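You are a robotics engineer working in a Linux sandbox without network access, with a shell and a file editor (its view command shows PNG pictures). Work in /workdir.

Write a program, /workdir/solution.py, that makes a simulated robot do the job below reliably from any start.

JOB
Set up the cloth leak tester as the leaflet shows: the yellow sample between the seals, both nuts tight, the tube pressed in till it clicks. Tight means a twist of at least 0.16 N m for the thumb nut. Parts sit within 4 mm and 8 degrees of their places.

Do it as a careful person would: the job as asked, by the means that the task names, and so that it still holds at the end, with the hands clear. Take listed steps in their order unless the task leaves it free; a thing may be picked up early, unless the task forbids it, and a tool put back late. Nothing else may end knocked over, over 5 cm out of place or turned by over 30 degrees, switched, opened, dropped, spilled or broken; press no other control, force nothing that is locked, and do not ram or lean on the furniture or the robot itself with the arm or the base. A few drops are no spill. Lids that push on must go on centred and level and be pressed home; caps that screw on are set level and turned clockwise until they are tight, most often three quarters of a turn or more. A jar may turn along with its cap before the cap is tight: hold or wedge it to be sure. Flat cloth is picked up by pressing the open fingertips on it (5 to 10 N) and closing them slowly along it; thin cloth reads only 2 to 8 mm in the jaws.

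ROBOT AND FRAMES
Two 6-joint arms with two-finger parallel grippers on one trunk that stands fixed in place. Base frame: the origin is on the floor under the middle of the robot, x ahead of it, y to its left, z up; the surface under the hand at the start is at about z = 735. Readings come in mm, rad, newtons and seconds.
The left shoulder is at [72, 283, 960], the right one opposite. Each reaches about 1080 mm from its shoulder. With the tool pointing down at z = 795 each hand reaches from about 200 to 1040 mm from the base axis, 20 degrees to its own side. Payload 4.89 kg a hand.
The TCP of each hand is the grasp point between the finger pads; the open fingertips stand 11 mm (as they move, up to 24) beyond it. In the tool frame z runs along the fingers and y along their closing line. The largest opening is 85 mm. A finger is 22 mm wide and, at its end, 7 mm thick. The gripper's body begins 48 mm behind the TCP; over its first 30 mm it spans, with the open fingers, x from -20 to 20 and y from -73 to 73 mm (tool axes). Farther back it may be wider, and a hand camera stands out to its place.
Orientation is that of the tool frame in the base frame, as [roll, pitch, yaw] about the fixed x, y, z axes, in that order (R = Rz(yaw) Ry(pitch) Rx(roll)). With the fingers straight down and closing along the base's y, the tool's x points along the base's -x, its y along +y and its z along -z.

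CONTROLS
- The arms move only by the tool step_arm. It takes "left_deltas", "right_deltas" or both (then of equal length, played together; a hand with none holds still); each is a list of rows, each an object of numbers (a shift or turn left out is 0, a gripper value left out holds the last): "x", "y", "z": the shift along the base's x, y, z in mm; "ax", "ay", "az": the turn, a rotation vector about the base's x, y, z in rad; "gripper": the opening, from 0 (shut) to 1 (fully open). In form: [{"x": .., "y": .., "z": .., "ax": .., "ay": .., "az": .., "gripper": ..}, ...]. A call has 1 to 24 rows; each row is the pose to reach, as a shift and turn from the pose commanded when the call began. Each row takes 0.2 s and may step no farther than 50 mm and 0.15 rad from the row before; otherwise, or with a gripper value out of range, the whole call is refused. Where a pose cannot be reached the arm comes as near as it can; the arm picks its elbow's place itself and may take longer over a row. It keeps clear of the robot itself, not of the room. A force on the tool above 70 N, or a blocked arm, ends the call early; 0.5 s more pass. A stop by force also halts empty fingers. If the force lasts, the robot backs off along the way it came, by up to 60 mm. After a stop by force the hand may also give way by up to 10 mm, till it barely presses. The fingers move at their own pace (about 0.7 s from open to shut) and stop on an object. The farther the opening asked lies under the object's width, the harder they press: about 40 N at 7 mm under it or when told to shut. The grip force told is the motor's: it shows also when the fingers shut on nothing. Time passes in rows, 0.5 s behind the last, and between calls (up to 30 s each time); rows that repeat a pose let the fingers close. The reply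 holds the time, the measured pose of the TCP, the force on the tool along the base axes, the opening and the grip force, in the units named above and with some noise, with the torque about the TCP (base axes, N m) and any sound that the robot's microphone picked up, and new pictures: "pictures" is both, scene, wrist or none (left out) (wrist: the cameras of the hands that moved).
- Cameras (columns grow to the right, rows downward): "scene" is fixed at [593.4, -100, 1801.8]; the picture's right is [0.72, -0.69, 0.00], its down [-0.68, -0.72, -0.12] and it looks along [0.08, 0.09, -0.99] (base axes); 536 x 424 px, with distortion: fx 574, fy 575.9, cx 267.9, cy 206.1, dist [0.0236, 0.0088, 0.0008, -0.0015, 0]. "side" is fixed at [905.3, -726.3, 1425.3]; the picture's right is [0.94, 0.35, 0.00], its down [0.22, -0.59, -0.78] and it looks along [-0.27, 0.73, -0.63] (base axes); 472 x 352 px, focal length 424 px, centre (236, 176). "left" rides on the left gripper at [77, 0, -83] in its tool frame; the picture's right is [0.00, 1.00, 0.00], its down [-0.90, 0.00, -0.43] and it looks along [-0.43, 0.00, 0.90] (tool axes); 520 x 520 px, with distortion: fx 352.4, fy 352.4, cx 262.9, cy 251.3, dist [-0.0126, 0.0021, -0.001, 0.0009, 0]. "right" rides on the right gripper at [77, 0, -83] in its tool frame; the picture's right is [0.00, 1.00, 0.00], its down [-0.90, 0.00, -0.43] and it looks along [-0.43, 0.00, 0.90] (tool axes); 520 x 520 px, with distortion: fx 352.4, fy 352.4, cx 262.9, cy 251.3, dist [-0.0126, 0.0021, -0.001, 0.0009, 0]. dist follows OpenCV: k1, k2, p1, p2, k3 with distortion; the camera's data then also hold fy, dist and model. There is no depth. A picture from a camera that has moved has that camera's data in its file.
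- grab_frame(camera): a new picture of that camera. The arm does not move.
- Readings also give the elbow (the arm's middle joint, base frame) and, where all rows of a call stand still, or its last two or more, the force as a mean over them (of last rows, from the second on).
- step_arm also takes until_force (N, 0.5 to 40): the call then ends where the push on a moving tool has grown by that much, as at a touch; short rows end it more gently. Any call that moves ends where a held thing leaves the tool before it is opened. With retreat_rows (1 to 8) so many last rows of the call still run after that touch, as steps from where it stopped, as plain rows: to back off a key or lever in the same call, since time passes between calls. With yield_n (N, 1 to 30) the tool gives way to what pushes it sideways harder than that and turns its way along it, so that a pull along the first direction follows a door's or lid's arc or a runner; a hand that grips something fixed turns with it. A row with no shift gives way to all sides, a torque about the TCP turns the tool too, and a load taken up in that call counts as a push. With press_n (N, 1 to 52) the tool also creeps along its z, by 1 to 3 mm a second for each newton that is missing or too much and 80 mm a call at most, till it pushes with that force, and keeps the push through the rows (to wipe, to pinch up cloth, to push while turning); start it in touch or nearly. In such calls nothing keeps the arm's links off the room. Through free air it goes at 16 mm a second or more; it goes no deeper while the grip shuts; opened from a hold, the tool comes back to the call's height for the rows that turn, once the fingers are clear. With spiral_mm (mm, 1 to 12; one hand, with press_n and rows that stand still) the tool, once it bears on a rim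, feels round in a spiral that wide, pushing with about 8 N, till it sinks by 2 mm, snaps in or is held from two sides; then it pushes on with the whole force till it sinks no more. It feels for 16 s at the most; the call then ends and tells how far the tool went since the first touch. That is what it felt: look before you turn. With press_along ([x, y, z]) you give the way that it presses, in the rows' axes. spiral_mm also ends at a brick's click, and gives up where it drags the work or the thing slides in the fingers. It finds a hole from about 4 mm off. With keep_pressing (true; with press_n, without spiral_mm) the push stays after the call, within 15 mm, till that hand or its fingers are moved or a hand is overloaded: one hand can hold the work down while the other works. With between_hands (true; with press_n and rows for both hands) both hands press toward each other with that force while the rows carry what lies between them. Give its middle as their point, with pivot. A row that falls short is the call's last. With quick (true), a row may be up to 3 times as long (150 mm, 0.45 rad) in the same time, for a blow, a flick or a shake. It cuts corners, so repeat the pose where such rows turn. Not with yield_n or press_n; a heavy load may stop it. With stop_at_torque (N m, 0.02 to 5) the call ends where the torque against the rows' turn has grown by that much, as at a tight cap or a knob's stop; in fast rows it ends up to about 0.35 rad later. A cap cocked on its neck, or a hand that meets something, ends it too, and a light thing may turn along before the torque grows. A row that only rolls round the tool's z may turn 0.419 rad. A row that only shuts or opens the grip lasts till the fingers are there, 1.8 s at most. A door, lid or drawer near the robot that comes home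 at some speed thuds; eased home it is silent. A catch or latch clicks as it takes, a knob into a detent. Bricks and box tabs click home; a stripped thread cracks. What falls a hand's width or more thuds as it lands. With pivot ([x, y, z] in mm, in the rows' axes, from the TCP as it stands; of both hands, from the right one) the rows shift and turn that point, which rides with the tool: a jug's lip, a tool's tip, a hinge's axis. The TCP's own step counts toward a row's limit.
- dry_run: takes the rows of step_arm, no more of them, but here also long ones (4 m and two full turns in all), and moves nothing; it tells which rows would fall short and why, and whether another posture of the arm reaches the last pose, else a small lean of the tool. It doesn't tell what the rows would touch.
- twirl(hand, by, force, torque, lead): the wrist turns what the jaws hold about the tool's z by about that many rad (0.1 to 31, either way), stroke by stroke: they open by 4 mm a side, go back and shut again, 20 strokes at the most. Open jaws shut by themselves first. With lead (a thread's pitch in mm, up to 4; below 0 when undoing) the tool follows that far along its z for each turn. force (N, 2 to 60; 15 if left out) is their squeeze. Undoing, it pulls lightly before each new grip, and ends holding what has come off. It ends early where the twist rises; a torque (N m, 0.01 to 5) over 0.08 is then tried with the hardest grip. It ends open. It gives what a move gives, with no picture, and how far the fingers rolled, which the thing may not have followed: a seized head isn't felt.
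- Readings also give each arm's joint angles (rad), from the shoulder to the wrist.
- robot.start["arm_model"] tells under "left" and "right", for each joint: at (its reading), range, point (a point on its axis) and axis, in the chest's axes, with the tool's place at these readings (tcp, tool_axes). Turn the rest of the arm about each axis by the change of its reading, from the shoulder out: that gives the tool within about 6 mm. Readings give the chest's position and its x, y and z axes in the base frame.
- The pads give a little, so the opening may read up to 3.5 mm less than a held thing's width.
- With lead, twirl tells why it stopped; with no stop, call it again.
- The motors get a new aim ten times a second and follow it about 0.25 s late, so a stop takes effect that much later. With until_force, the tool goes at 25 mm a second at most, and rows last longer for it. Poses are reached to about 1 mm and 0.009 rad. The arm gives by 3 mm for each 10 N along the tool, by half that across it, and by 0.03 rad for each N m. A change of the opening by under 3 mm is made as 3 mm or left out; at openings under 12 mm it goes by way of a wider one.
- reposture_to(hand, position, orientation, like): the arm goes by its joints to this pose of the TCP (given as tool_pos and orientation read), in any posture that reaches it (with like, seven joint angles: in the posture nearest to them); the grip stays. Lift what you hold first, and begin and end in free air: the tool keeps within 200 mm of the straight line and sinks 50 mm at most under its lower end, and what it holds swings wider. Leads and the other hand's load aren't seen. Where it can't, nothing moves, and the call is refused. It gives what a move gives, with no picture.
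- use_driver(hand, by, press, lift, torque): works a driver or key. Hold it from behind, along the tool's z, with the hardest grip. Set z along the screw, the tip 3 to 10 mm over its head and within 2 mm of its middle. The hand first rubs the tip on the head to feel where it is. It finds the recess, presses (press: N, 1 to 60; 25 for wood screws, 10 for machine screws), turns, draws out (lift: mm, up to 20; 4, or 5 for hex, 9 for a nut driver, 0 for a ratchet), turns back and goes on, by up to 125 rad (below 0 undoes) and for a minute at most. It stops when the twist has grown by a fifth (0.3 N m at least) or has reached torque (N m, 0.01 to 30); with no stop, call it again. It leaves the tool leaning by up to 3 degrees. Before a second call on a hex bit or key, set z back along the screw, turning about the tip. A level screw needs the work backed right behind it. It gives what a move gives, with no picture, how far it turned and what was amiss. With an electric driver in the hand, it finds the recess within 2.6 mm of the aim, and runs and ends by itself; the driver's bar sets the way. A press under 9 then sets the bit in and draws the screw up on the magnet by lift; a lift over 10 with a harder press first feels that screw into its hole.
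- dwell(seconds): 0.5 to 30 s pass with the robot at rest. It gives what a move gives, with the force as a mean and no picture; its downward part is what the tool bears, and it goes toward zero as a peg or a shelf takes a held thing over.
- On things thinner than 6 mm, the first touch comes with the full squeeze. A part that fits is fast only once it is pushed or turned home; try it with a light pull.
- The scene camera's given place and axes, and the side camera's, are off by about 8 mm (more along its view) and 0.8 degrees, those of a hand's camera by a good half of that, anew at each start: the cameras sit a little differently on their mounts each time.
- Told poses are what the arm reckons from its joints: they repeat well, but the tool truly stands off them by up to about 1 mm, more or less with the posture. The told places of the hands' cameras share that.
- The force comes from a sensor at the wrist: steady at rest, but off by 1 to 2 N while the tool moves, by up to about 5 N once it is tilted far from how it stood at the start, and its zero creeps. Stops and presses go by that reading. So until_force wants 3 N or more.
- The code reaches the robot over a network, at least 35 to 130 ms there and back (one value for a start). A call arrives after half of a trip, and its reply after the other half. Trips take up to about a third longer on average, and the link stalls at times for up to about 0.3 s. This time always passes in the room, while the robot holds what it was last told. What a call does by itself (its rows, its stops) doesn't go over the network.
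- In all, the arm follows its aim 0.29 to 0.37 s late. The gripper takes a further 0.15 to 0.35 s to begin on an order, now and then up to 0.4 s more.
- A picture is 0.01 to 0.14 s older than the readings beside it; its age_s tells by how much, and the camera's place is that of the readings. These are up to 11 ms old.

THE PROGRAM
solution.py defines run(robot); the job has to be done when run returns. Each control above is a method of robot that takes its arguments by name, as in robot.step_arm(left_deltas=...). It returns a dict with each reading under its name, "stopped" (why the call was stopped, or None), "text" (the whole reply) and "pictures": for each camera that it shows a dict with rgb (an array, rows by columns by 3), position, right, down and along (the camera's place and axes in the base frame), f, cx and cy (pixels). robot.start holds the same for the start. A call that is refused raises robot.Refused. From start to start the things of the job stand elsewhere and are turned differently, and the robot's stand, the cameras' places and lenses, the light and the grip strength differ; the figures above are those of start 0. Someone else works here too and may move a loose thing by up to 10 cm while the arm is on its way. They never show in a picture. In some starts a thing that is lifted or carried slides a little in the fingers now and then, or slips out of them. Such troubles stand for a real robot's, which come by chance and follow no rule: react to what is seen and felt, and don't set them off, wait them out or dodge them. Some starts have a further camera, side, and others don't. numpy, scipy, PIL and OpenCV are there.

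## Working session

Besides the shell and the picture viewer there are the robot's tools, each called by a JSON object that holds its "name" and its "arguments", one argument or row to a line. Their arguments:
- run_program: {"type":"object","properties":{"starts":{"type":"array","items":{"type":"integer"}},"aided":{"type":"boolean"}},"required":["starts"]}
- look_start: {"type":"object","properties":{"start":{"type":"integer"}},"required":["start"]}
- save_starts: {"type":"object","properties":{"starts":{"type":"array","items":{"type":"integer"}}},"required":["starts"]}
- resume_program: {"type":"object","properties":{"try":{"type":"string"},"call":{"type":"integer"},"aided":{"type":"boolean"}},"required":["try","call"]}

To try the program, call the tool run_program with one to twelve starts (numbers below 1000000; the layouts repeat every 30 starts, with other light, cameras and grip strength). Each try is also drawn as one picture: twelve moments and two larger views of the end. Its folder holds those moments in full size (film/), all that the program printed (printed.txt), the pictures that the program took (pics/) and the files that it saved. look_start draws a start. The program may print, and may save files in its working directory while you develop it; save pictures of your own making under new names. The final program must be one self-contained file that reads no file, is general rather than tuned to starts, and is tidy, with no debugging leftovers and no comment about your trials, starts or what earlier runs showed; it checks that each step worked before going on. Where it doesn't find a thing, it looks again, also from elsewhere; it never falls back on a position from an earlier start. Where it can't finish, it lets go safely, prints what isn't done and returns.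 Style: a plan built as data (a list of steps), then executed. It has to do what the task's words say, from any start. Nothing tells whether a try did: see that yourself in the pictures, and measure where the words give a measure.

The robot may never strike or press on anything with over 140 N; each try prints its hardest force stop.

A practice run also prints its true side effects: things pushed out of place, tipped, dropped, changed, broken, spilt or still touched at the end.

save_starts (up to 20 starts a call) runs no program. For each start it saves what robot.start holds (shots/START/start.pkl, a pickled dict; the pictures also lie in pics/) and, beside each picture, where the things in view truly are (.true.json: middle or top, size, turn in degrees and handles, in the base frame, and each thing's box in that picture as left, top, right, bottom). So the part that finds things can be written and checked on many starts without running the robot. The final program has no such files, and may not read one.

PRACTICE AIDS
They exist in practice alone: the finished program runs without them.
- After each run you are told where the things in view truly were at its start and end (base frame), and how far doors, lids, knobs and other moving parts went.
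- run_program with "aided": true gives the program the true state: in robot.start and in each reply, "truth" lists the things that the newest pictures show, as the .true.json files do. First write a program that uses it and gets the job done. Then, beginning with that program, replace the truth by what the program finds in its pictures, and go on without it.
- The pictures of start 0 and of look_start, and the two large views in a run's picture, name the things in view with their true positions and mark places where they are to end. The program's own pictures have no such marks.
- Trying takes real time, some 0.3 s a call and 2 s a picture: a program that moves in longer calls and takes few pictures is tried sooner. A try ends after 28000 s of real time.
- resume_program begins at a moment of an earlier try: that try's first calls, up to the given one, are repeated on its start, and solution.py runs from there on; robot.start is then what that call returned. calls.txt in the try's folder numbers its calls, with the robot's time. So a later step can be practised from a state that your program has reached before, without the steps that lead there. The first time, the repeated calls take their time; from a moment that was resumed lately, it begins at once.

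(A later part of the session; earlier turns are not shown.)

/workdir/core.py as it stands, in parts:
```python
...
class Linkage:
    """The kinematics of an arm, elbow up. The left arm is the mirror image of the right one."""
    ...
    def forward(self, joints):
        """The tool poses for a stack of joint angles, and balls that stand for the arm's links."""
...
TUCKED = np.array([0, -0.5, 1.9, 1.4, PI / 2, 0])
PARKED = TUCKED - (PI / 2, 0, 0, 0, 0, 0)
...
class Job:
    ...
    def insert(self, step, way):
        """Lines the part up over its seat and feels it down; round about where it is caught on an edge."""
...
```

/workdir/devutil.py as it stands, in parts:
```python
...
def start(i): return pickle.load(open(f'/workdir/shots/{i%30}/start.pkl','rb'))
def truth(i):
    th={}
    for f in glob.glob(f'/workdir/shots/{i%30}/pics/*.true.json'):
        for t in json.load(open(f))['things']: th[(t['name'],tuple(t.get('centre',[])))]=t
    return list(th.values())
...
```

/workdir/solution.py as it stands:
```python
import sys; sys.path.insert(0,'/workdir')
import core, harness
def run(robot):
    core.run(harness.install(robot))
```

{"name": "run_program", "arguments": {
  "starts": [38,48,51,55,42,59],
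  "aided": true
}}

```text
start 38: the program ran to its end; ended at 1016 s after 261 calls; force stops 0; side effects: none; picture: runs/014_start38/film.png
truly, at the start (base frame, mm): drip cup middle [311.0, -255.0, 764.0], turned -8.0 degrees; leg sleeve middle [436.0, -333.0, 773.0], turned 12.0 degrees; leg sleeve middle [357.0, -114.0, 773.0], turned 109.0 degrees; well plate middle [495.0, -270.0, 769.0], turned -90.0 degrees; seal ring middle [600.0, -340.0, 757.0], turned -90.0 degrees; seal ring middle [600.0, -255.0, 757.0], turned -90.0 degrees; cloth sample hoop middle [600.0, -170.0, 758.0], turned -90.0 degrees; clamp plate middle [495.0, -730.0, 766.0], turned -90.0 degrees; funnel middle [606.0, -859.0, 776.0], turned -13.0 degrees; thumb nut middle [385.0, -670.0, 753.0], turned -90.0 degrees; thumb nut middle [390.0, -730.0, 753.0], turned -23.0 degrees; sight tube middle [605.0, -670.0, 821.0], turned -90.0 degrees
truly, at the end (base frame, mm): drip cup middle [515.0, -500.0, 785.0], turned -100.0 degrees; leg sleeve middle [515.0, -558.0, 789.0], turned -2.0 degrees; leg sleeve middle [515.0, -442.0, 789.0], turned 50.0 degrees; well plate middle [515.0, -500.0, 832.0], turned -90.0 degrees; seal ring middle [515.0, -500.0, 843.0], turned -121.0 degrees; seal ring middle [515.0, -500.0, 828.0], turned -120.0 degrees; cloth sample hoop middle [515.0, -500.0, 835.0], turned -165.0 degrees; clamp plate middle [515.0, -500.0, 858.0], turned -90.0 degrees; funnel middle [515.0, -501.0, 1013.0], turned -28.0 degrees; thumb nut middle [515.0, -442.0, 862.0], turned 168.0 degrees; thumb nut middle [515.0, -558.0, 862.0], turned -169.0 degrees; sight tube middle [515.0, -500.0, 930.0], turned -90.0 degrees
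truly, parts that move: door turns from 0 (shut) to 100 (open) degrees: 0 at the start, 0 to 0 on the way, 0 at the end
t222 the well plate did not come along; trying again

start 48: the program ran to its end; ended at 498 s after 123 calls; force stops 0; side effects: none; picture: runs/014_start48/film.png
truly, at the start (base frame, mm): drip cup middle [431.0, -21.0, 769.0], turned -143.0 degrees; leg sleeve middle [595.0, 243.0, 744.0], turned 55.0 degrees; leg sleeve middle [676.0, -174.0, 773.0], turned -86.0 degrees; well plate middle [647.0, -18.0, 769.0], turned -45.0 degrees; seal ring middle [771.0, 7.0, 757.0], turned -45.0 degrees; seal ring middle [711.0, 67.0, 757.0], turned -45.0 degrees; cloth sample hoop middle [651.0, 127.0, 758.0], turned -45.0 degrees; clamp plate middle [972.0, -343.0, 766.0], turned -45.0 degrees; funnel middle [1119.0, -330.0, 776.0], turned 127.0 degrees; thumb nut middle [837.0, -368.0, 753.0], turned -132.0 degrees; thumb nut middle [902.0, -428.0, 753.0], turned -45.0 degrees; sight tube middle [1008.0, -223.0, 821.0], turned -45.0 degrees; tester base middle [824.0, -166.0, 807.0], turned -45.0 degrees; grey work board middle [810.0, -180.0, 753.0], turned -45.0 degrees
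truly, at the end (base frame, mm): drip cup middle [824.0, -166.0, 785.0], turned -173.0 degrees; leg sleeve middle [595.0, 243.0, 744.0], turned 55.0 degrees; leg sleeve middle [782.0, -125.0, 789.0], turned -55.0 degrees; well plate middle [647.0, -18.0, 769.0], turned -45.0 degrees; seal ring middle [771.0, 7.0, 757.0], turned -45.0 degrees; seal ring middle [711.0, 67.0, 757.0], turned -45.0 degrees; cloth sample hoop middle [651.0, 127.0, 758.0], turned -45.0 degrees; clamp plate middle [972.0, -343.0, 766.0], turned -45.0 degrees; funnel middle [1119.0, -330.0, 776.0], turned 127.0 degrees; thumb nut middle [837.0, -368.0, 753.0], turned -132.0 degrees; thumb nut middle [902.0, -428.0, 753.0], turned -45.0 degrees; sight tube middle [1008.0, -223.0, 821.0], turned -45.0 degrees; door middle [334.0, 899.0, 999.0], turned to 0.0 degrees (shut 0.0, open 100.0)
truly, parts that move: door turns from 0 (shut) to 100 (open) degrees: 0 at the start, 0 to 0 on the way, 0 at the end
t200 the sleeve 2 is not where it was; trying again
t292 there is no way to take the sleeve 2; trying again
t334 there is no way to take the sleeve 2; trying again
t378 there is no way to take the sleeve 2; trying again
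t424 there is no way to take the sleeve 2; trying again
t467 there is no way to take the sleeve 2; giving up
t494 Not done: put the sleeve 2, put the well plate, put the seal 1, put the hoop, put the seal 2, put the clamp plate, put the nut 1, tighten the nut 1, put the nut 2, tighten the nut 2, tighten the nut 1, put the tube, press the tube, put the funnel

start 51: the program ran to its end; ended at 116 s after 56 calls; force stops 0; side effects: none; picture: runs/014_start51/film.png
truly, at the start (base frame, mm): drip cup middle [252.0, 134.0, 769.0], turned 110.0 degrees; leg sleeve middle [277.0, 257.0, 773.0], turned -156.0 degrees; leg sleeve middle [357.0, 31.0, 773.0], turned 123.0 degrees; well plate middle [395.0, 130.0, 769.0], turned -90.0 degrees; seal ring middle [500.0, 60.0, 757.0], turned -90.0 degrees; seal ring middle [500.0, 145.0, 757.0], turned -90.0 degrees; cloth sample hoop middle [500.0, 230.0, 758.0], turned -90.0 degrees; clamp plate middle [395.0, -330.0, 766.0], turned -90.0 degrees; funnel middle [542.0, -400.0, 776.0], turned 63.0 degrees; thumb nut middle [285.0, -270.0, 753.0], turned -90.0 degrees; thumb nut middle [285.0, -340.0, 753.0], turned -90.0 degrees; sight tube middle [505.0, -270.0, 821.0], turned -90.0 degrees; tester leaflet middle [670.0, -100.0, 868.0], turned -90.0 degrees; tester base middle [415.0, -100.0, 807.0], turned -90.0 degrees; grey work board middle [395.0, -100.0, 753.0], turned -90.0 degrees
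truly, at the end (base frame, mm): drip cup middle [252.0, 134.0, 769.0], turned 110.0 degrees; leg sleeve middle [277.0, 257.0, 773.0], turned -156.0 degrees; leg sleeve middle [357.0, 31.0, 773.0], turned 123.0 degrees; well plate middle [395.0, 130.0, 769.0], turned -90.0 degrees; seal ring middle [500.0, 60.0, 757.0], turned -90.0 degrees; seal ring middle [500.0, 145.0, 757.0], turned -90.0 degrees; cloth sample hoop middle [500.0, 230.0, 758.0], turned -90.0 degrees; clamp plate middle [395.0, -330.0, 766.0], turned -90.0 degrees; funnel middle [542.0, -400.0, 776.0], turned 63.0 degrees; thumb nut middle [285.0, -270.0, 753.0], turned -90.0 degrees; thumb nut middle [285.0, -340.0, 753.0], turned -90.0 degrees; sight tube middle [505.0, -270.0, 821.0], turned -90.0 degrees; tester base middle [415.0, -100.0, 807.0], turned -90.0 degrees
t10 the arm was stopped on its way: the arm fell short; trying again
t35 the arm was stopped on its way: the arm fell short; trying again
t48 the arm was stopped on its way: the arm fell short; trying again
t73 the arm was stopped on its way: the arm fell short; trying again
t86 the arm was stopped on its way: the arm fell short; trying again
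t110 the arm was stopped on its way: the arm fell short; giving up
t112 Not done: put the cup, put the sleeve 1, put the sleeve 2, put the well plate, put the seal 1, put the hoop, put the seal 2, put the clamp plate, put the nut 1, tighten the nut 1, put the nut 2, tighten the nut 2, tighten the nut 1, put the tube, press the tube, put the funnel

start 55: the program ran to its end; ended at 568 s after 192 calls; force stops 0; side effects: tester seal0 is still touched; picture: runs/014_start55/film.png
truly, at the start (base frame, mm): drip cup middle [591.0, 78.0, 769.0], turned 101.0 degrees; leg sleeve middle [735.0, -62.0, 773.0], turned -117.0 degrees; leg sleeve middle [706.0, 3.0, 773.0], turned -148.0 degrees; well plate middle [612.0, 230.0, 769.0], turned -45.0 degrees; seal ring middle [735.0, 255.0, 757.0], turned -45.0 degrees; seal ring middle [675.0, 315.0, 757.0], turned -45.0 degrees; cloth sample hoop middle [615.0, 375.0, 758.0], turned -45.0 degrees; clamp plate middle [937.0, -95.0, 766.0], turned -45.0 degrees; funnel middle [1061.0, -73.0, 776.0], turned 30.0 degrees; thumb nut middle [793.0, -136.0, 753.0], turned -9.0 degrees; thumb nut middle [852.0, -185.0, 753.0], turned -72.0 degrees; sight tube middle [972.0, 25.0, 821.0], turned -45.0 degrees; tester leaflet middle [951.0, 285.0, 868.0], turned -45.0 degrees
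truly, at the end (base frame, mm): drip cup middle [789.0, 82.0, 785.0], turned 131.0 degrees; leg sleeve middle [829.0, 40.0, 789.0], turned 170.0 degrees; leg sleeve middle [748.0, 122.0, 789.0], turned -104.0 degrees; well plate middle [789.0, 81.0, 832.0], turned -45.0 degrees; seal ring middle [791.0, 79.0, 992.0], turned -120.0 degrees; seal ring middle [788.0, 80.0, 828.0], turned -120.0 degrees; cloth sample hoop middle [789.0, 81.0, 835.0], turned -150.0 degrees; clamp plate middle [937.0, -95.0, 766.0], turned -45.0 degrees; funnel middle [1061.0, -73.0, 776.0], turned 30.0 degrees; thumb nut middle [793.0, -137.0, 753.0], turned -9.0 degrees; thumb nut middle [852.0, -185.0, 753.0], turned -72.0 degrees; sight tube middle [972.0, 25.0, 821.0], turned -45.0 degrees; tester base middle [788.0, 81.0, 807.0], turned -45.0 degrees; grey work board middle [774.0, 67.0, 753.0], turned -45.0 degrees; tester leaflet middle [951.0, 285.0, 868.0], turned -45.0 degrees
t199 the well plate is not where it was; trying again
t405 the seal 1 left the fingers; trying again
t484 the fingers did not get the seal 2; trying again
t502 the fingers did not get the seal 2; trying again
t537 the seal 2 does not go down to its seat; trying again
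t543 there is no place to put the seal 2 down; trying again
t546 there is no place to put the seal 2 down; trying again
t549 there is no place to put the seal 2 down; giving up
t551 Not done: put the seal 2, put the clamp plate, put the nut 1, tighten the nut 1, put the nut 2, tighten the nut 2, tighten the nut 1, put the tube, press the tube, put the funnel
t551 there is no place to put the seal 2 down; trying again
t554 there is no place to put the seal 2 down; trying again
t557 there is no place to put the seal 2 down; trying again
t560 there is no place to put the seal 2 down; trying again
t562 there is no place to put the seal 2 down; trying again
t565 there is no place to put the seal 2 down; giving up
t568 Not done: taking the hand clear

start 42: the program ran to its end; ended at 1104 s after 297 calls; force stops 0; side effects: none; picture: runs/014_start42/film.png
truly, at the start (base frame, mm): drip cup middle [615.0, -176.0, 764.0], turned 155.0 degrees; leg sleeve middle [541.0, -40.0, 773.0], turned 110.0 degrees; leg sleeve middle [629.0, -93.0, 773.0], turned -48.0 degrees; well plate middle [682.0, 18.0, 769.0], turned -45.0 degrees; seal ring middle [806.0, 42.0, 757.0], turned -45.0 degrees; seal ring middle [746.0, 103.0, 757.0], turned -45.0 degrees; cloth sample hoop middle [686.0, 163.0, 758.0], turned -45.0 degrees; clamp plate middle [1008.0, -308.0, 766.0], turned -45.0 degrees; funnel middle [1119.0, -308.0, 776.0], turned -62.0 degrees; thumb nut middle [887.0, -343.0, 753.0], turned -45.0 degrees; thumb nut middle [937.0, -392.0, 753.0], turned -45.0 degrees; sight tube middle [1043.0, -187.0, 821.0], turned -45.0 degrees
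truly, at the end (base frame, mm): drip cup middle [859.0, -131.0, 785.0], turned 139.0 degrees; leg sleeve middle [900.0, -172.0, 789.0], turned 155.0 degrees; leg sleeve middle [818.0, -90.0, 789.0], turned -78.0 degrees; well plate middle [859.0, -131.0, 832.0], turned -45.0 degrees; seal ring middle [859.0, -132.0, 828.0], turned -76.0 degrees; seal ring middle [860.0, -130.0, 843.0], turned -80.0 degrees; cloth sample hoop middle [860.0, -131.0, 835.0], turned -121.0 degrees; clamp plate middle [860.0, -131.0, 858.0], turned -45.0 degrees; funnel middle [860.0, -130.0, 1013.0], turned 0.0 degrees; thumb nut middle [818.0, -90.0, 862.0], turned 156.0 degrees; thumb nut middle [900.0, -172.0, 862.0], turned 154.0 degrees; sight tube middle [860.0, -131.0, 930.0], turned -15.0 degrees; door middle [369.0, 935.0, 999.0], turned to 0.0 degrees (shut 0.0, open 100.0)
truly, parts that move: door turns from 0 (shut) to 100 (open) degrees: 0 at the start, 0 to 0 on the way, 0 at the end; door lever turns from 0 (shut) to 40 (open) degrees: -0 at the start, -0 to -0 on the way, -0 at the end
t132 the arm was stopped on its way: stopped in row 11 (right hand): the held thing left the tool; the commanded pose is now the measured one; trying again
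t437 the clamp plate did not come along; trying again
t722 the nut 2 did not come along; trying again
t1078 the funnel does not go down to its seat; trying again

start 59: the program ran to its end; ended at 1089 s after 269 calls; force stops 0; side effects: none; picture: runs/014_start59/film.png
truly, at the start (base frame, mm): drip cup middle [708.0, -223.0, 769.0], turned 165.0 degrees; leg sleeve middle [516.0, 82.0, 773.0], turned 61.0 degrees; leg sleeve middle [544.0, 56.0, 773.0], turned -129.0 degrees; well plate middle [647.0, -18.0, 769.0], turned -45.0 degrees; seal ring middle [771.0, 7.0, 757.0], turned -45.0 degrees; seal ring middle [711.0, 67.0, 757.0], turned -45.0 degrees; cloth sample hoop middle [651.0, 127.0, 758.0], turned -45.0 degrees; clamp plate middle [972.0, -343.0, 766.0], turned -45.0 degrees; funnel middle [1049.0, -293.0, 776.0], turned -93.0 degrees; thumb nut middle [843.0, -390.0, 753.0], turned -54.0 degrees; thumb nut middle [902.0, -428.0, 753.0], turned -45.0 degrees; sight tube middle [1008.0, -223.0, 821.0], turned -45.0 degrees; grey work board middle [810.0, -180.0, 753.0], turned -45.0 degrees; tester base middle [824.0, -166.0, 807.0], turned -45.0 degrees
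truly, at the end (base frame, mm): drip cup middle [823.0, -167.0, 785.0], turned -165.0 degrees; leg sleeve middle [783.0, -125.0, 789.0], turned 62.0 degrees; leg sleeve middle [865.0, -208.0, 789.0], turned -128.0 degrees; well plate middle [824.0, -167.0, 832.0], turned -45.0 degrees; seal ring middle [824.0, -167.0, 843.0], turned -75.0 degrees; seal ring middle [824.0, -167.0, 828.0], turned -75.0 degrees; cloth sample hoop middle [824.0, -167.0, 835.0], turned -120.0 degrees; clamp plate middle [824.0, -167.0, 858.0], turned -45.0 degrees; funnel middle [825.0, -167.0, 1013.0], turned -108.0 degrees; thumb nut middle [782.0, -125.0, 862.0], turned 172.0 degrees; thumb nut middle [864.0, -207.0, 862.0], turned 171.0 degrees; sight tube middle [824.0, -167.0, 930.0], turned -14.0 degrees; door middle [334.0, 899.0, 999.0], turned to 0.0 degrees (shut 0.0, open 100.0)
truly, parts that move: door turns from 0 (shut) to 100 (open) degrees: 0 at the start, 0 to 0 on the way, 0 at the end
t836 the tube is not where it was; trying again
```

```bash
cd /workdir; for s in 38 48 51 55 42 59; do echo $s $(stat -c %y runs/014_start$s/solution.py | cut -c12-19) $(ls -tr runs/014_start$s/v*.pkl 2>/dev/null| head -1 | xargs -r stat -c %y | cut -c12-19) $(stat -c %y runs/014_start$s/log.txt | cut -c12-19); done; cut -c1-260 runs/014_start51/log.txt | head -24
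```

```text
38 20:48:58 20:49:11 21:11:41
48 20:48:37 20:48:47 20:59:55
51 20:48:36 20:48:59 20:50:23
55 20:48:38 20:48:50 21:01:43
42 20:48:56 20:49:06 21:15:14
59 20:48:37 20:48:50 21:13:44
1 t6 w7 0r   d [0. 0. 0.] err [ 0.  -0.1  0. ] z 1048.5 F [0.1 0.2 0.2] w 85.1 0.0  
2 t10 w9 16r  g85 d [-252.8  449.1   73. ] err [ 27.8 -20.   -2.7] z 1118.8 F [ 0.  -0.1  0.7] w 85.1 0.0  right hand out of reach, approached as far as the arm can: row 14 (row 14: the arm would meet the other arm; short by 20.0 mm and 0.0 rad)
!!! the arm was stopped on its way: the arm fell short; trying again
  -- recover
3 t11 w10 3r   d [0. 0. 0.] err [ 0.2 -0.1  0.1] z 1118.9 F [ 0.  -0.1  0.6] w 85.1 0.0  
4 t15 w13 18r   d [ -36.2 -539.8   38.8] err [-0.1  0.2 -0.2] z 1157.5 F [-0.3  0.8  0.9] w 85.1 0.0  
5 grab_frame
6 t19 w18 0r   d [0. 0. 0.] err [0.1 0.1 0.1] z 1157.6 F [-0.2  0.4  0.9] w 85.1 0.1  
7 t23 w20 16r  g85 d [ -18.4 -275.5 -160.3] err [-0.5 -0.5 -0.2] z 997.1 F [-0.3  0.6  1.1] w 85.1 0.0  
8 t24 w22 1r {'pictures': 'wrist'}  d [0. 0. 0.] err [-0.1  0.2 -0.1] z 997.0 F [-0.4  0.4  1.2] w 85.1 0.1  
9 t26 w23 9r  g85 d [  0.5 225.2   0.2] err [0.8 0.4 0.6] z 997.8 F [-0.1  0.   0.2] w 85.1 0.1  
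10 t27 w24 1r {'pictures': 'wrist'}  d [0. 0. 0.] err [ 0.  -0.1  0. ] z 997.8 F [0.  0.  0.2] w 85.1 0.1  
11 t30 w26 9r  g85 d [ -0.8 224.7  -0.6] err [-0.4  0.1 -0.3] z 996.9 F [-0.4  0.2  0.1] w 85.1 0.1  
12 t30 w27 1r {'pictures': 'wrist'}  d [0. 0. 0.] err [ 0.  -0.1  0.1] z 997.0 F [-0.3  0.   0.2] w 85.1 0.0  
13 t33 w29 9r  g85 d [  0.4 225.    0.2] err [-0.2 -0.2 -0.2] z 997.0 F [-0.3 -0.2  0.3] w 85.1 0.1  
14 t34 w30 1r {'pictures': 'wrist'}  d [0. 0. 0.] err [ 0.2 -0.2  0.1] z 997.1 F [ 0.  -0.5  0.4] w 85.1 0.0  
15 t35 w31 9r  g85 d [ -0.  225.4   0.1] err [  12.7 -149.7    9.8] z 1007.0 F [-0.6 -0.3  0.2] w 85.1 0.0  right hand out of reach, approached as far as the arm can: row 3 (row 3: the arm would meet the other arm; short by 14.0 mm and 0.0 rad)
!!! the arm was stopped on its way: the arm fell short; trying again
  -- recover
16 t37 w32 3r   d [0. 0. 0.] err [ 0.  -0.2  0.3] z 1007.3 F [-0.7 -0.7 -0.1] w 85.1 0.0  
17 t38 w32 16r   d [  0.   0. 125.] err [   0.1    0.  -125.1] z 1007.2 F [-0.4 -0.8 -0.1] w 85.1 0.0  right hand out of reach, approached as far as the arm can: row 1 (row 1: the arm would meet the other arm; short by 4.0 mm and 0.0 rad)
18 t42 w35 17r   d [   5.7 -474.8  150.5] err [-0.1 -0.1  0.3] z 1158.0 F [0.  0.4 0.3] w 85.1 0.1  
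19 grab_frame
20 t45 w39 0r   d [0. 0. 0.] err [0.  0.1 0.1] z 1158.1 F [-0.1  0.4  0.1] w 85.1 0.0  
```

View /workdir/runs/014_start51/film.png

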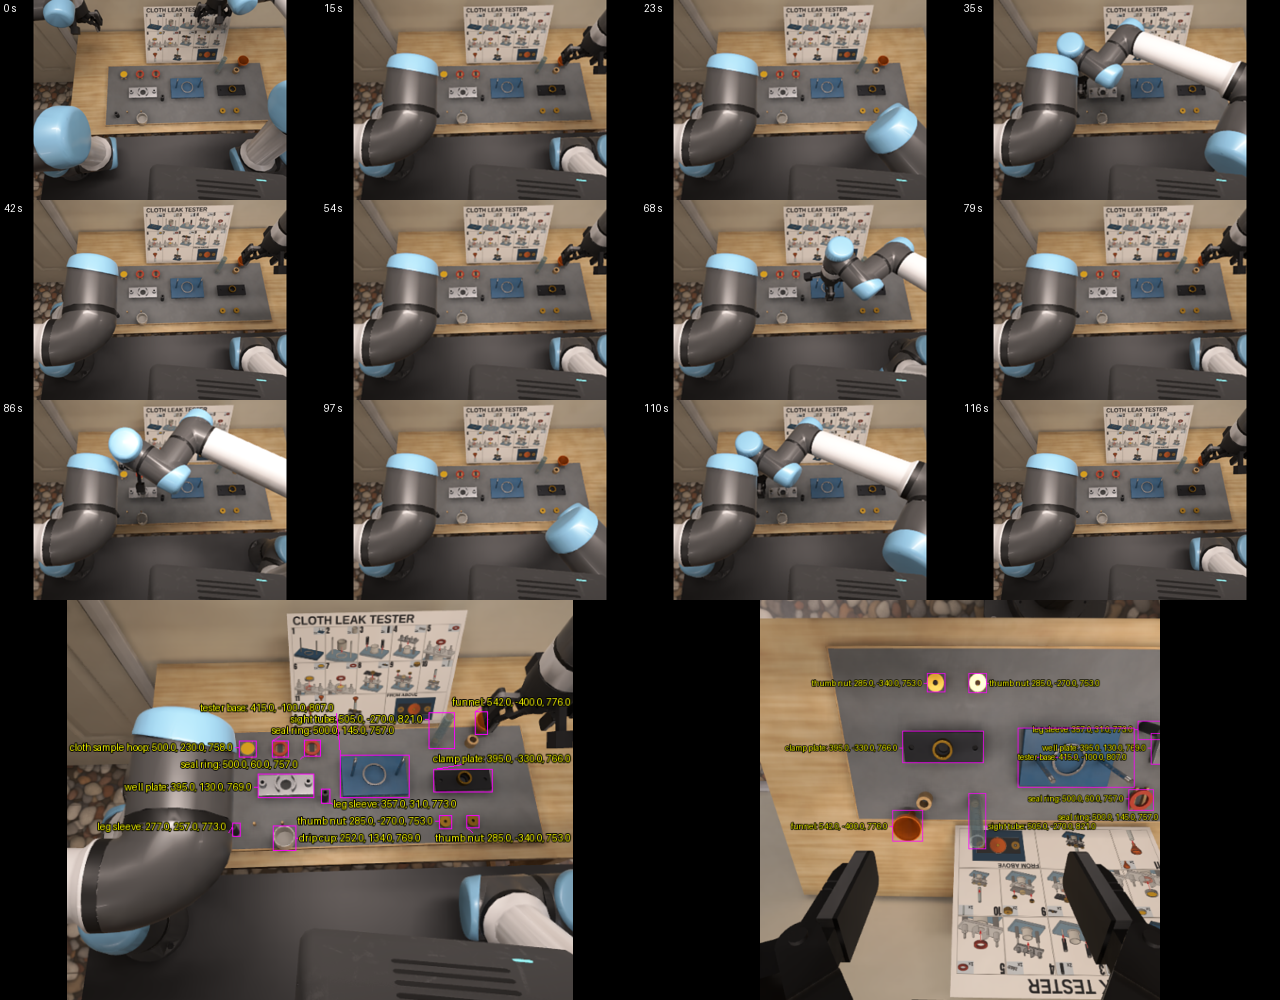

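```bash
cd /workdir && cat devutil.py && cat > t8.py <<'EOF'
from core import *
import devutil
np.set_printoptions(suppress=True,precision=2,linewidth=200)
s=devutil.start(21)
for side in ('left','right'):
    m=s['arm_model'][side]
    print(side); print(np.array(m['point'])+s['chest position']); print(np.array(m['axis'])); print(np.array(m['range']).T, m['at'])
L=Linkage(s['arm_model']['left'],np.array(s['chest position']))
R=Linkage(s['arm_model']['right'],np.array(s['chest position']))
print(L.origin,L.upper,L.fore,L.aside,L.wrist,L.tool,L.low,L.high)
for q in (PARKED,TUCKED):
    t,c,r=L.forward(q[None]); print(t[0,:3,3]); print(np.c_[c[0],r].round())
EOF
python3 t8.py; head -3 runs/014_start51/calls.txt | cut -c1-400
```

```text
import pickle, json, glob, numpy as np
def start(i): return pickle.load(open(f'/workdir/shots/{i%30}/start.pkl','rb'))
def truth(i):
    th={}
    for f in glob.glob(f'/workdir/shots/{i%30}/pics/*.true.json'):
        for t in json.load(open(f))['things']: th[(t['name'],tuple(t.get('centre',[])))]=t
    return list(th.values())
def board(i):
    th=truth(i); w=[t for t in th if t['name']=='well plate'][0]; c=[t for t in th if t['name']=='clamp plate'][0]
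    return (np.array(w['centre'][:2])+np.array(c['centre'][:2]))/2, np.radians(w['yaw'])
left
[[  60.1  419.9  960. ]
 [  76.7  282.9  960. ]
 [  76.7  282.9  960. ]
 [ 158.8  424.8 1373.4]
 [ 546.2  471.9 1336.8]
 [ 561.6  345.9 1336.8]
 [ 660.8  357.9 1236.7]]
[[ 0.    0.   -1.  ]
 [-0.12  0.99  0.  ]
 [ 0.    0.    0.  ]
 [-0.12  0.99  0.  ]
 [ 0.12 -0.99  0.  ]
 [ 0.99  0.12 -0.  ]
 [ 0.    0.    1.  ]]
[[-2.97 -1.66  0.    0.03 -1.15 -2.97 -3.05]
 [ 2.97  1.95  0.    2.86  4.76  2.97  3.05]] [-0.12095, 0.23405, 0.00017, 1.4303, 1.664, 1.57045, -0.12113]
right
[[  60.1 -420.1  960. ]
 [  22.1 -287.4  960. ]
 [  22.1 -287.4  960. ]
 [ 107.  -399.4 1381.9]
 [ 480.9 -292.2 1332.6]
 [ 445.9 -170.1 1332.6]
 [ 541.8 -142.4 1232.5]]
[[ 0.    0.    1.  ]
 [-0.28  0.96  0.  ]
 [ 0.    0.    0.  ]
 [-0.28  0.96  0.  ]
 [ 0.28 -0.96  0.  ]
 [-0.96 -0.28  0.  ]
 [-0.    0.   -1.  ]]
[[-2.97 -1.66  0.    0.03 -1.15 -2.97 -3.05]
 [ 2.97  1.95  0.    2.86  4.76  2.97  3.05]] [0.27908, 0.1199, 0.0, 1.57708, 1.69576, 1.56905, 0.28187]
[  60.1 -419.9  960. ] 424.99353931802693 391.969483759794 133.99085 99.9677413919991 242.0555999999999 [-2.   -1.58  0.25 -1.07  0.45 -2.97] [2.   1.87 2.78 4.68 2.69 2.97]
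[ 194.09  702.38 1157.53]
[[ -77.  216. 1333.   62.]
 [ -77.  264. 1245.   62.]
 [ -77.  312. 1157.   62.]
 [ -77.  360. 1070.   62.]
 [  60.  216. 1333.   68.]
 [  60.  533. 1388.   45.]
 [  60.  464. 1376.   45.]
 [  60.  395. 1364.   45.]
 [  60.  326. 1352.   45.]
 [  48.  602. 1400.   52.]
 [ 129.  602. 1400.   45.]
 [ 194.  590. 1400.   52.]
 [ 194.  647. 1400.   45.]]
[ 342.58  285.91 1157.53]
[[-144.  557. 1333.   62.]
 [ -96.  557. 1245.   62.]
 [ -48.  557. 1157.   62.]
 [   0.  557. 1070.   62.]
 [-144.  420. 1333.   68.]
 [ 174.  420. 1388.   45.]
 [ 105.  420. 1376.   45.]
 [  36.  420. 1364.   45.]
 [ -33.  420. 1352.   45.]
 [ 243.  432. 1400.   52.]
 [ 243.  351. 1400.   45.]
 [ 231.  286. 1400.   52.]
 [ 288.  286. 1400.   45.]]
1 6.0 s step_arm
2 9.6 s step_arm
3 10.9 s step_arm
```

```bash
cd /workdir && cat mont.py && python3 mont.py v/a.png 5 0.55 $(for i in 0 1 2 3 5 6 7 9 12 13 16 18 21 25 29; do ls shots/$i/pics/*side.png 2>/dev/null || ls shots/$i/pics/*scene.png; done) && cat table.py | head -30
```

```text
import sys, numpy as np, cv2
# usage: mont.py out cols scale files...
out,cols,scale=sys.argv[1],int(sys.argv[2]),float(sys.argv[3]); fs=sys.argv[4:]
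ims=[]
for f in fs:
    if f.endswith('.pkl'):
        import pickle; d=pickle.load(open(f,'rb')); im=(d['pic'] if 'pic' in d else d)['rgb'][:,:,::-1].copy()
    else: im=cv2.imread(f)
    im=cv2.resize(im,None,fx=scale,fy=scale,interpolation=cv2.INTER_CUBIC if scale>1 else cv2.INTER_AREA)
    cv2.putText(im,f.split('/')[-1][:-4],(3,14),0,.5,(0,255,0),1); ims.append(im)
h=max(i.shape[0] for i in ims); w=max(i.shape[1] for i in ims)
ims=[np.pad(i,((0,h-i.shape[0]),(0,w-i.shape[1]),(0,0))) for i in ims]
while len(ims)%cols: ims.append(np.zeros_like(ims[0]))
cv2.imwrite(out,np.vstack([np.hstack(ims[r:r+cols]) for r in range(0,len(ims),cols)]))
import pickle, json, numpy as np, glob
for i in range(30):
    th={}
    for f in glob.glob(f'shots/{i}/pics/*.true.json'):
        for t in json.load(open(f))['things']:
            th[(t['name'],tuple(t.get('centre',[])))]=t
    w=[t for t in th.values() if t['name']=='well plate'][0]
    c=[t for t in th.values() if t['name']=='clamp plate'][0]
    a=np.radians(w['yaw']); u=np.array([np.cos(a),np.sin(a)]); v=np.array([-u[1],u[0]])
    o=(np.array(w['centre'][:2])+np.array(c['centre'][:2]))/2
    s=f"{i:2d} o={o.round()} {w['yaw']:.0f} "
    for t in sorted(th.values(),key=lambda t:t['name']):
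        if i>0 and t['name'] not in('drip cup','leg sleeve','funnel','thumb nut'): continue
        p=np.array(t['centre'][:2])-o
        s+=f"{t['name'].split()[-1]}({p@u:.0f},{p@v:.0f}"+(f",z{t['centre'][2]:.0f},T{t.get('tilt')}" if t.get('tilt') or t['foot_top_z'][0]!=746 else '')+") "
    print(s)
```

View /workdir/v/a.png

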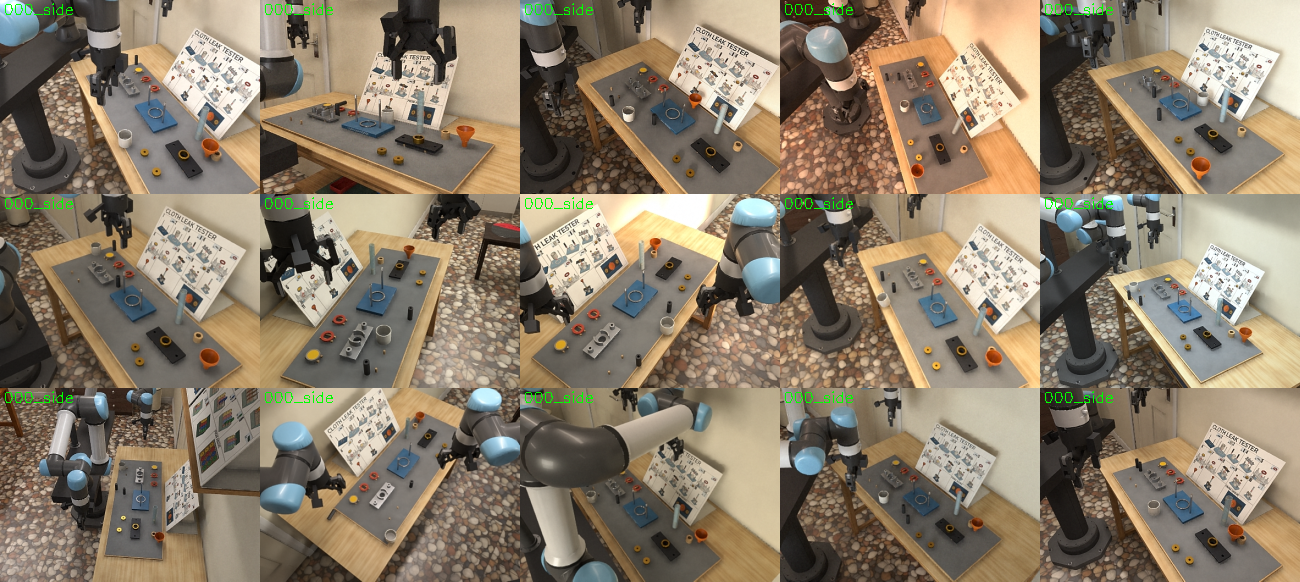

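```bash
cd /workdir && python3 table.py | cut -c1-170 | tail -29; python3 - <<'EOF'
import sys; sys.path.insert(0,'/workdir')
import devutil
names={}
for i in range(30):
    for t in devutil.truth(i):
        names.setdefault(t['name'],[]).append((i,t.get('centre')))
for n,v in names.items():
    if len(v)<28: print(n,v[:8])
EOF
```

```text
 1 o=[ 445. -550.] -90 cup(9,129) funnel(346,88) sleeve(-340,206,z744,T90) sleeve(-204,55) nut(170,-110) nut(241,-125) 
 2 o=[ 810. -110.] -45 cup(-109,-131) funnel(15,134) sleeve(-17,-66) sleeve(-216,-149) nut(170,-110) nut(240,-110) 
 3 o=[810. -39.] -45 cup(-47,-91) funnel(302,-141) sleeve(-261,-63) sleeve(-279,-133) nut(158,-123) nut(240,-109) 
 4 o=[ 495. -100.] -90 cup(-55,-142) funnel(231,128) sleeve(78,-126) sleeve(20,-151) nut(170,-110) nut(240,-110) 
 5 o=[ 810. -110.] -45 cup(30,126) funnel(330,-146) sleeve(23,-100) sleeve(-133,-30) nut(170,-110) nut(240,-110) 
 6 o=[ 495. -500.] -90 cup(-405,71) funnel(364,57) sleeve(-376,158) sleeve(-123,29) nut(187,-91) nut(240,-110) 
 7 o=[ 810. -180.] -45 cup(-185,-77) funnel(358,-9) sleeve(-59,-134) sleeve(-322,-76) nut(160,-114) nut(240,-110) 
 8 o=[ 495. -500.] -90 cup(-245,-184,z764,T17) funnel(359,111) sleeve(-167,-59) sleeve(-386,-138) nut(170,-110) nut(230,-105) 
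 9 o=[ 810. -180.] -45 cup(-52,-164) funnel(305,126) sleeve(25,-126) sleeve(-227,-161) nut(156,-110) nut(228,-98) 
10 o=[ 774. -145.] -45 cup(-401,11) funnel(301,84) sleeve(-5,-91) sleeve(-128,-46) nut(170,-110) nut(224,-110) 
11 o=[ 445. -550.] -90 cup(-14,-125) funnel(357,33) sleeve(-348,-179,z762,T0) sleeve(-98,-91) nut(179,-124) nut(240,-110) 
12 o=[ 845. -145.] -45 cup(-141,-185,z764,T17) funnel(309,78) sleeve(-289,-141) sleeve(-190,-116) nut(170,-110) nut(240,-110) 
13 o=[ 774. -145.] -45 cup(-338,-123) funnel(326,137) sleeve(-277,-178,z762,T0) sleeve(-176,-150) nut(175,-94) nut(239,-110) 
14 o=[739. -39.] -45 cup(-408,108) funnel(233,99) sleeve(-285,-127) sleeve(-13,-147) nut(170,-110) nut(240,-110) 
15 o=[ 445. -550.] -90 cup(96,-127) funnel(323,158) sleeve(-131,58) sleeve(-343,-135) nut(170,-110) nut(224,-113) 
16 o=[ 445. -500.] -90 cup(-310,-136) funnel(307,141) sleeve(-92,-154) sleeve(-56,-96) nut(160,-81) nut(251,-97) 
17 o=[ 445. -550.] -90 cup(-273,-106) funnel(317,110) sleeve(-29,-161) sleeve(-389,113) nut(170,-110) nut(221,-96) 
18 o=[ 810. -180.] -45 cup(-380,-155) funnel(325,113) sleeve(-451,148,z744,T90) sleeve(-99,-90) nut(152,-113) nut(240,-110) 
19 o=[774. -74.] -45 cup(-227,-130) funnel(358,6) sleeve(36,-178,z762,T0) sleeve(-134,-148) nut(170,-110) nut(240,-110) 
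20 o=[ 774. -145.] -45 cup(-384,-66) funnel(114,-105) sleeve(-225,-135) sleeve(-229,-83) nut(188,-100) nut(239,-110) 
21 o=[ 395. -100.] -90 cup(-234,-143) funnel(300,147) sleeve(-357,-118) sleeve(-131,-38) nut(170,-110) nut(240,-110) 
22 o=[ 739. -110.] -45 cup(-120,-89) funnel(332,97) sleeve(13,-125) sleeve(-189,-58) nut(170,-111) nut(240,-110) 
23 o=[ 774. -145.] -45 cup(-387,-111) funnel(341,98) sleeve(-7,-153) sleeve(-355,157) nut(170,-110) nut(252,-120) 
24 o=[ 739. -110.] -45 cup(-180,-72) funnel(102,-104) sleeve(-372,-119) sleeve(-360,-58) nut(170,-111) nut(230,-90) 
25 o=[774.  68.] -45 cup(-137,-122) funnel(302,103) sleeve(64,-120) sleeve(-3,-94) nut(157,-131) nut(233,-124) 
26 o=[ 495. -500.] -90 cup(-184,-121) funnel(-2,-86) sleeve(-255,-152) sleeve(-116,-84) nut(181,-99) nut(240,-110) 
27 o=[ 495. -500.] -90 cup(-360,-24) funnel(317,142) sleeve(-116,-57) sleeve(-407,-120) nut(170,-110) nut(240,-110) 
28 o=[774. -74.] -45 cup(-398,49) funnel(59,132) sleeve(-393,-77) sleeve(-346,-56) nut(156,-124) nut(240,-110) 
29 o=[ 810. -180.] -45 cup(-42,-102) funnel(249,90) sleeve(-393,-22) sleeve(-355,-21) nut(172,-124) nut(240,-110) 
tester base [(0, [753.0, -25.0, 807.0]), (2, [824.0, -95.0, 807.0]), (4, [515.0, -100.0, 807.0]), (5, [824.0, -95.0, 807.0]), (6, [515.0, -500.0, 807.0]), (7, [824.0, -166.0, 807.0]), (8, [515.0, -500.0, 807.0]), (10, [788.0, -131.0, 807.0])]
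grey work board [(0, [739.0, -39.0, 753.0]), (4, [495.0, -100.0, 753.0]), (5, [810.0, -110.0, 753.0]), (6, [495.0, -500.0, 753.0]), (7, [810.0, -180.0, 753.0]), (8, [495.0, -500.0, 753.0]), (10, [774.0, -145.0, 753.0]), (12, [845.0, -145.0, 753.0])]
tester leaflet [(0, [933.0, 155.0, 868.0]), (2, [1004.0, 85.0, 868.0]), (4, [776.0, -93.0, 868.0]), (6, [770.0, -500.0, 868.0]), (14, [933.0, 155.0, 868.0]), (21, [670.0, -100.0, 868.0]), (22, [939.0, 83.0, 868.0]), (25, [951.0, 285.0, 868.0])]
door lever [(1, [872.0, 261.0, 1021.0]), (17, [872.0, 262.0, 1021.0]), (21, [822.0, 711.0, 1021.0])]
```

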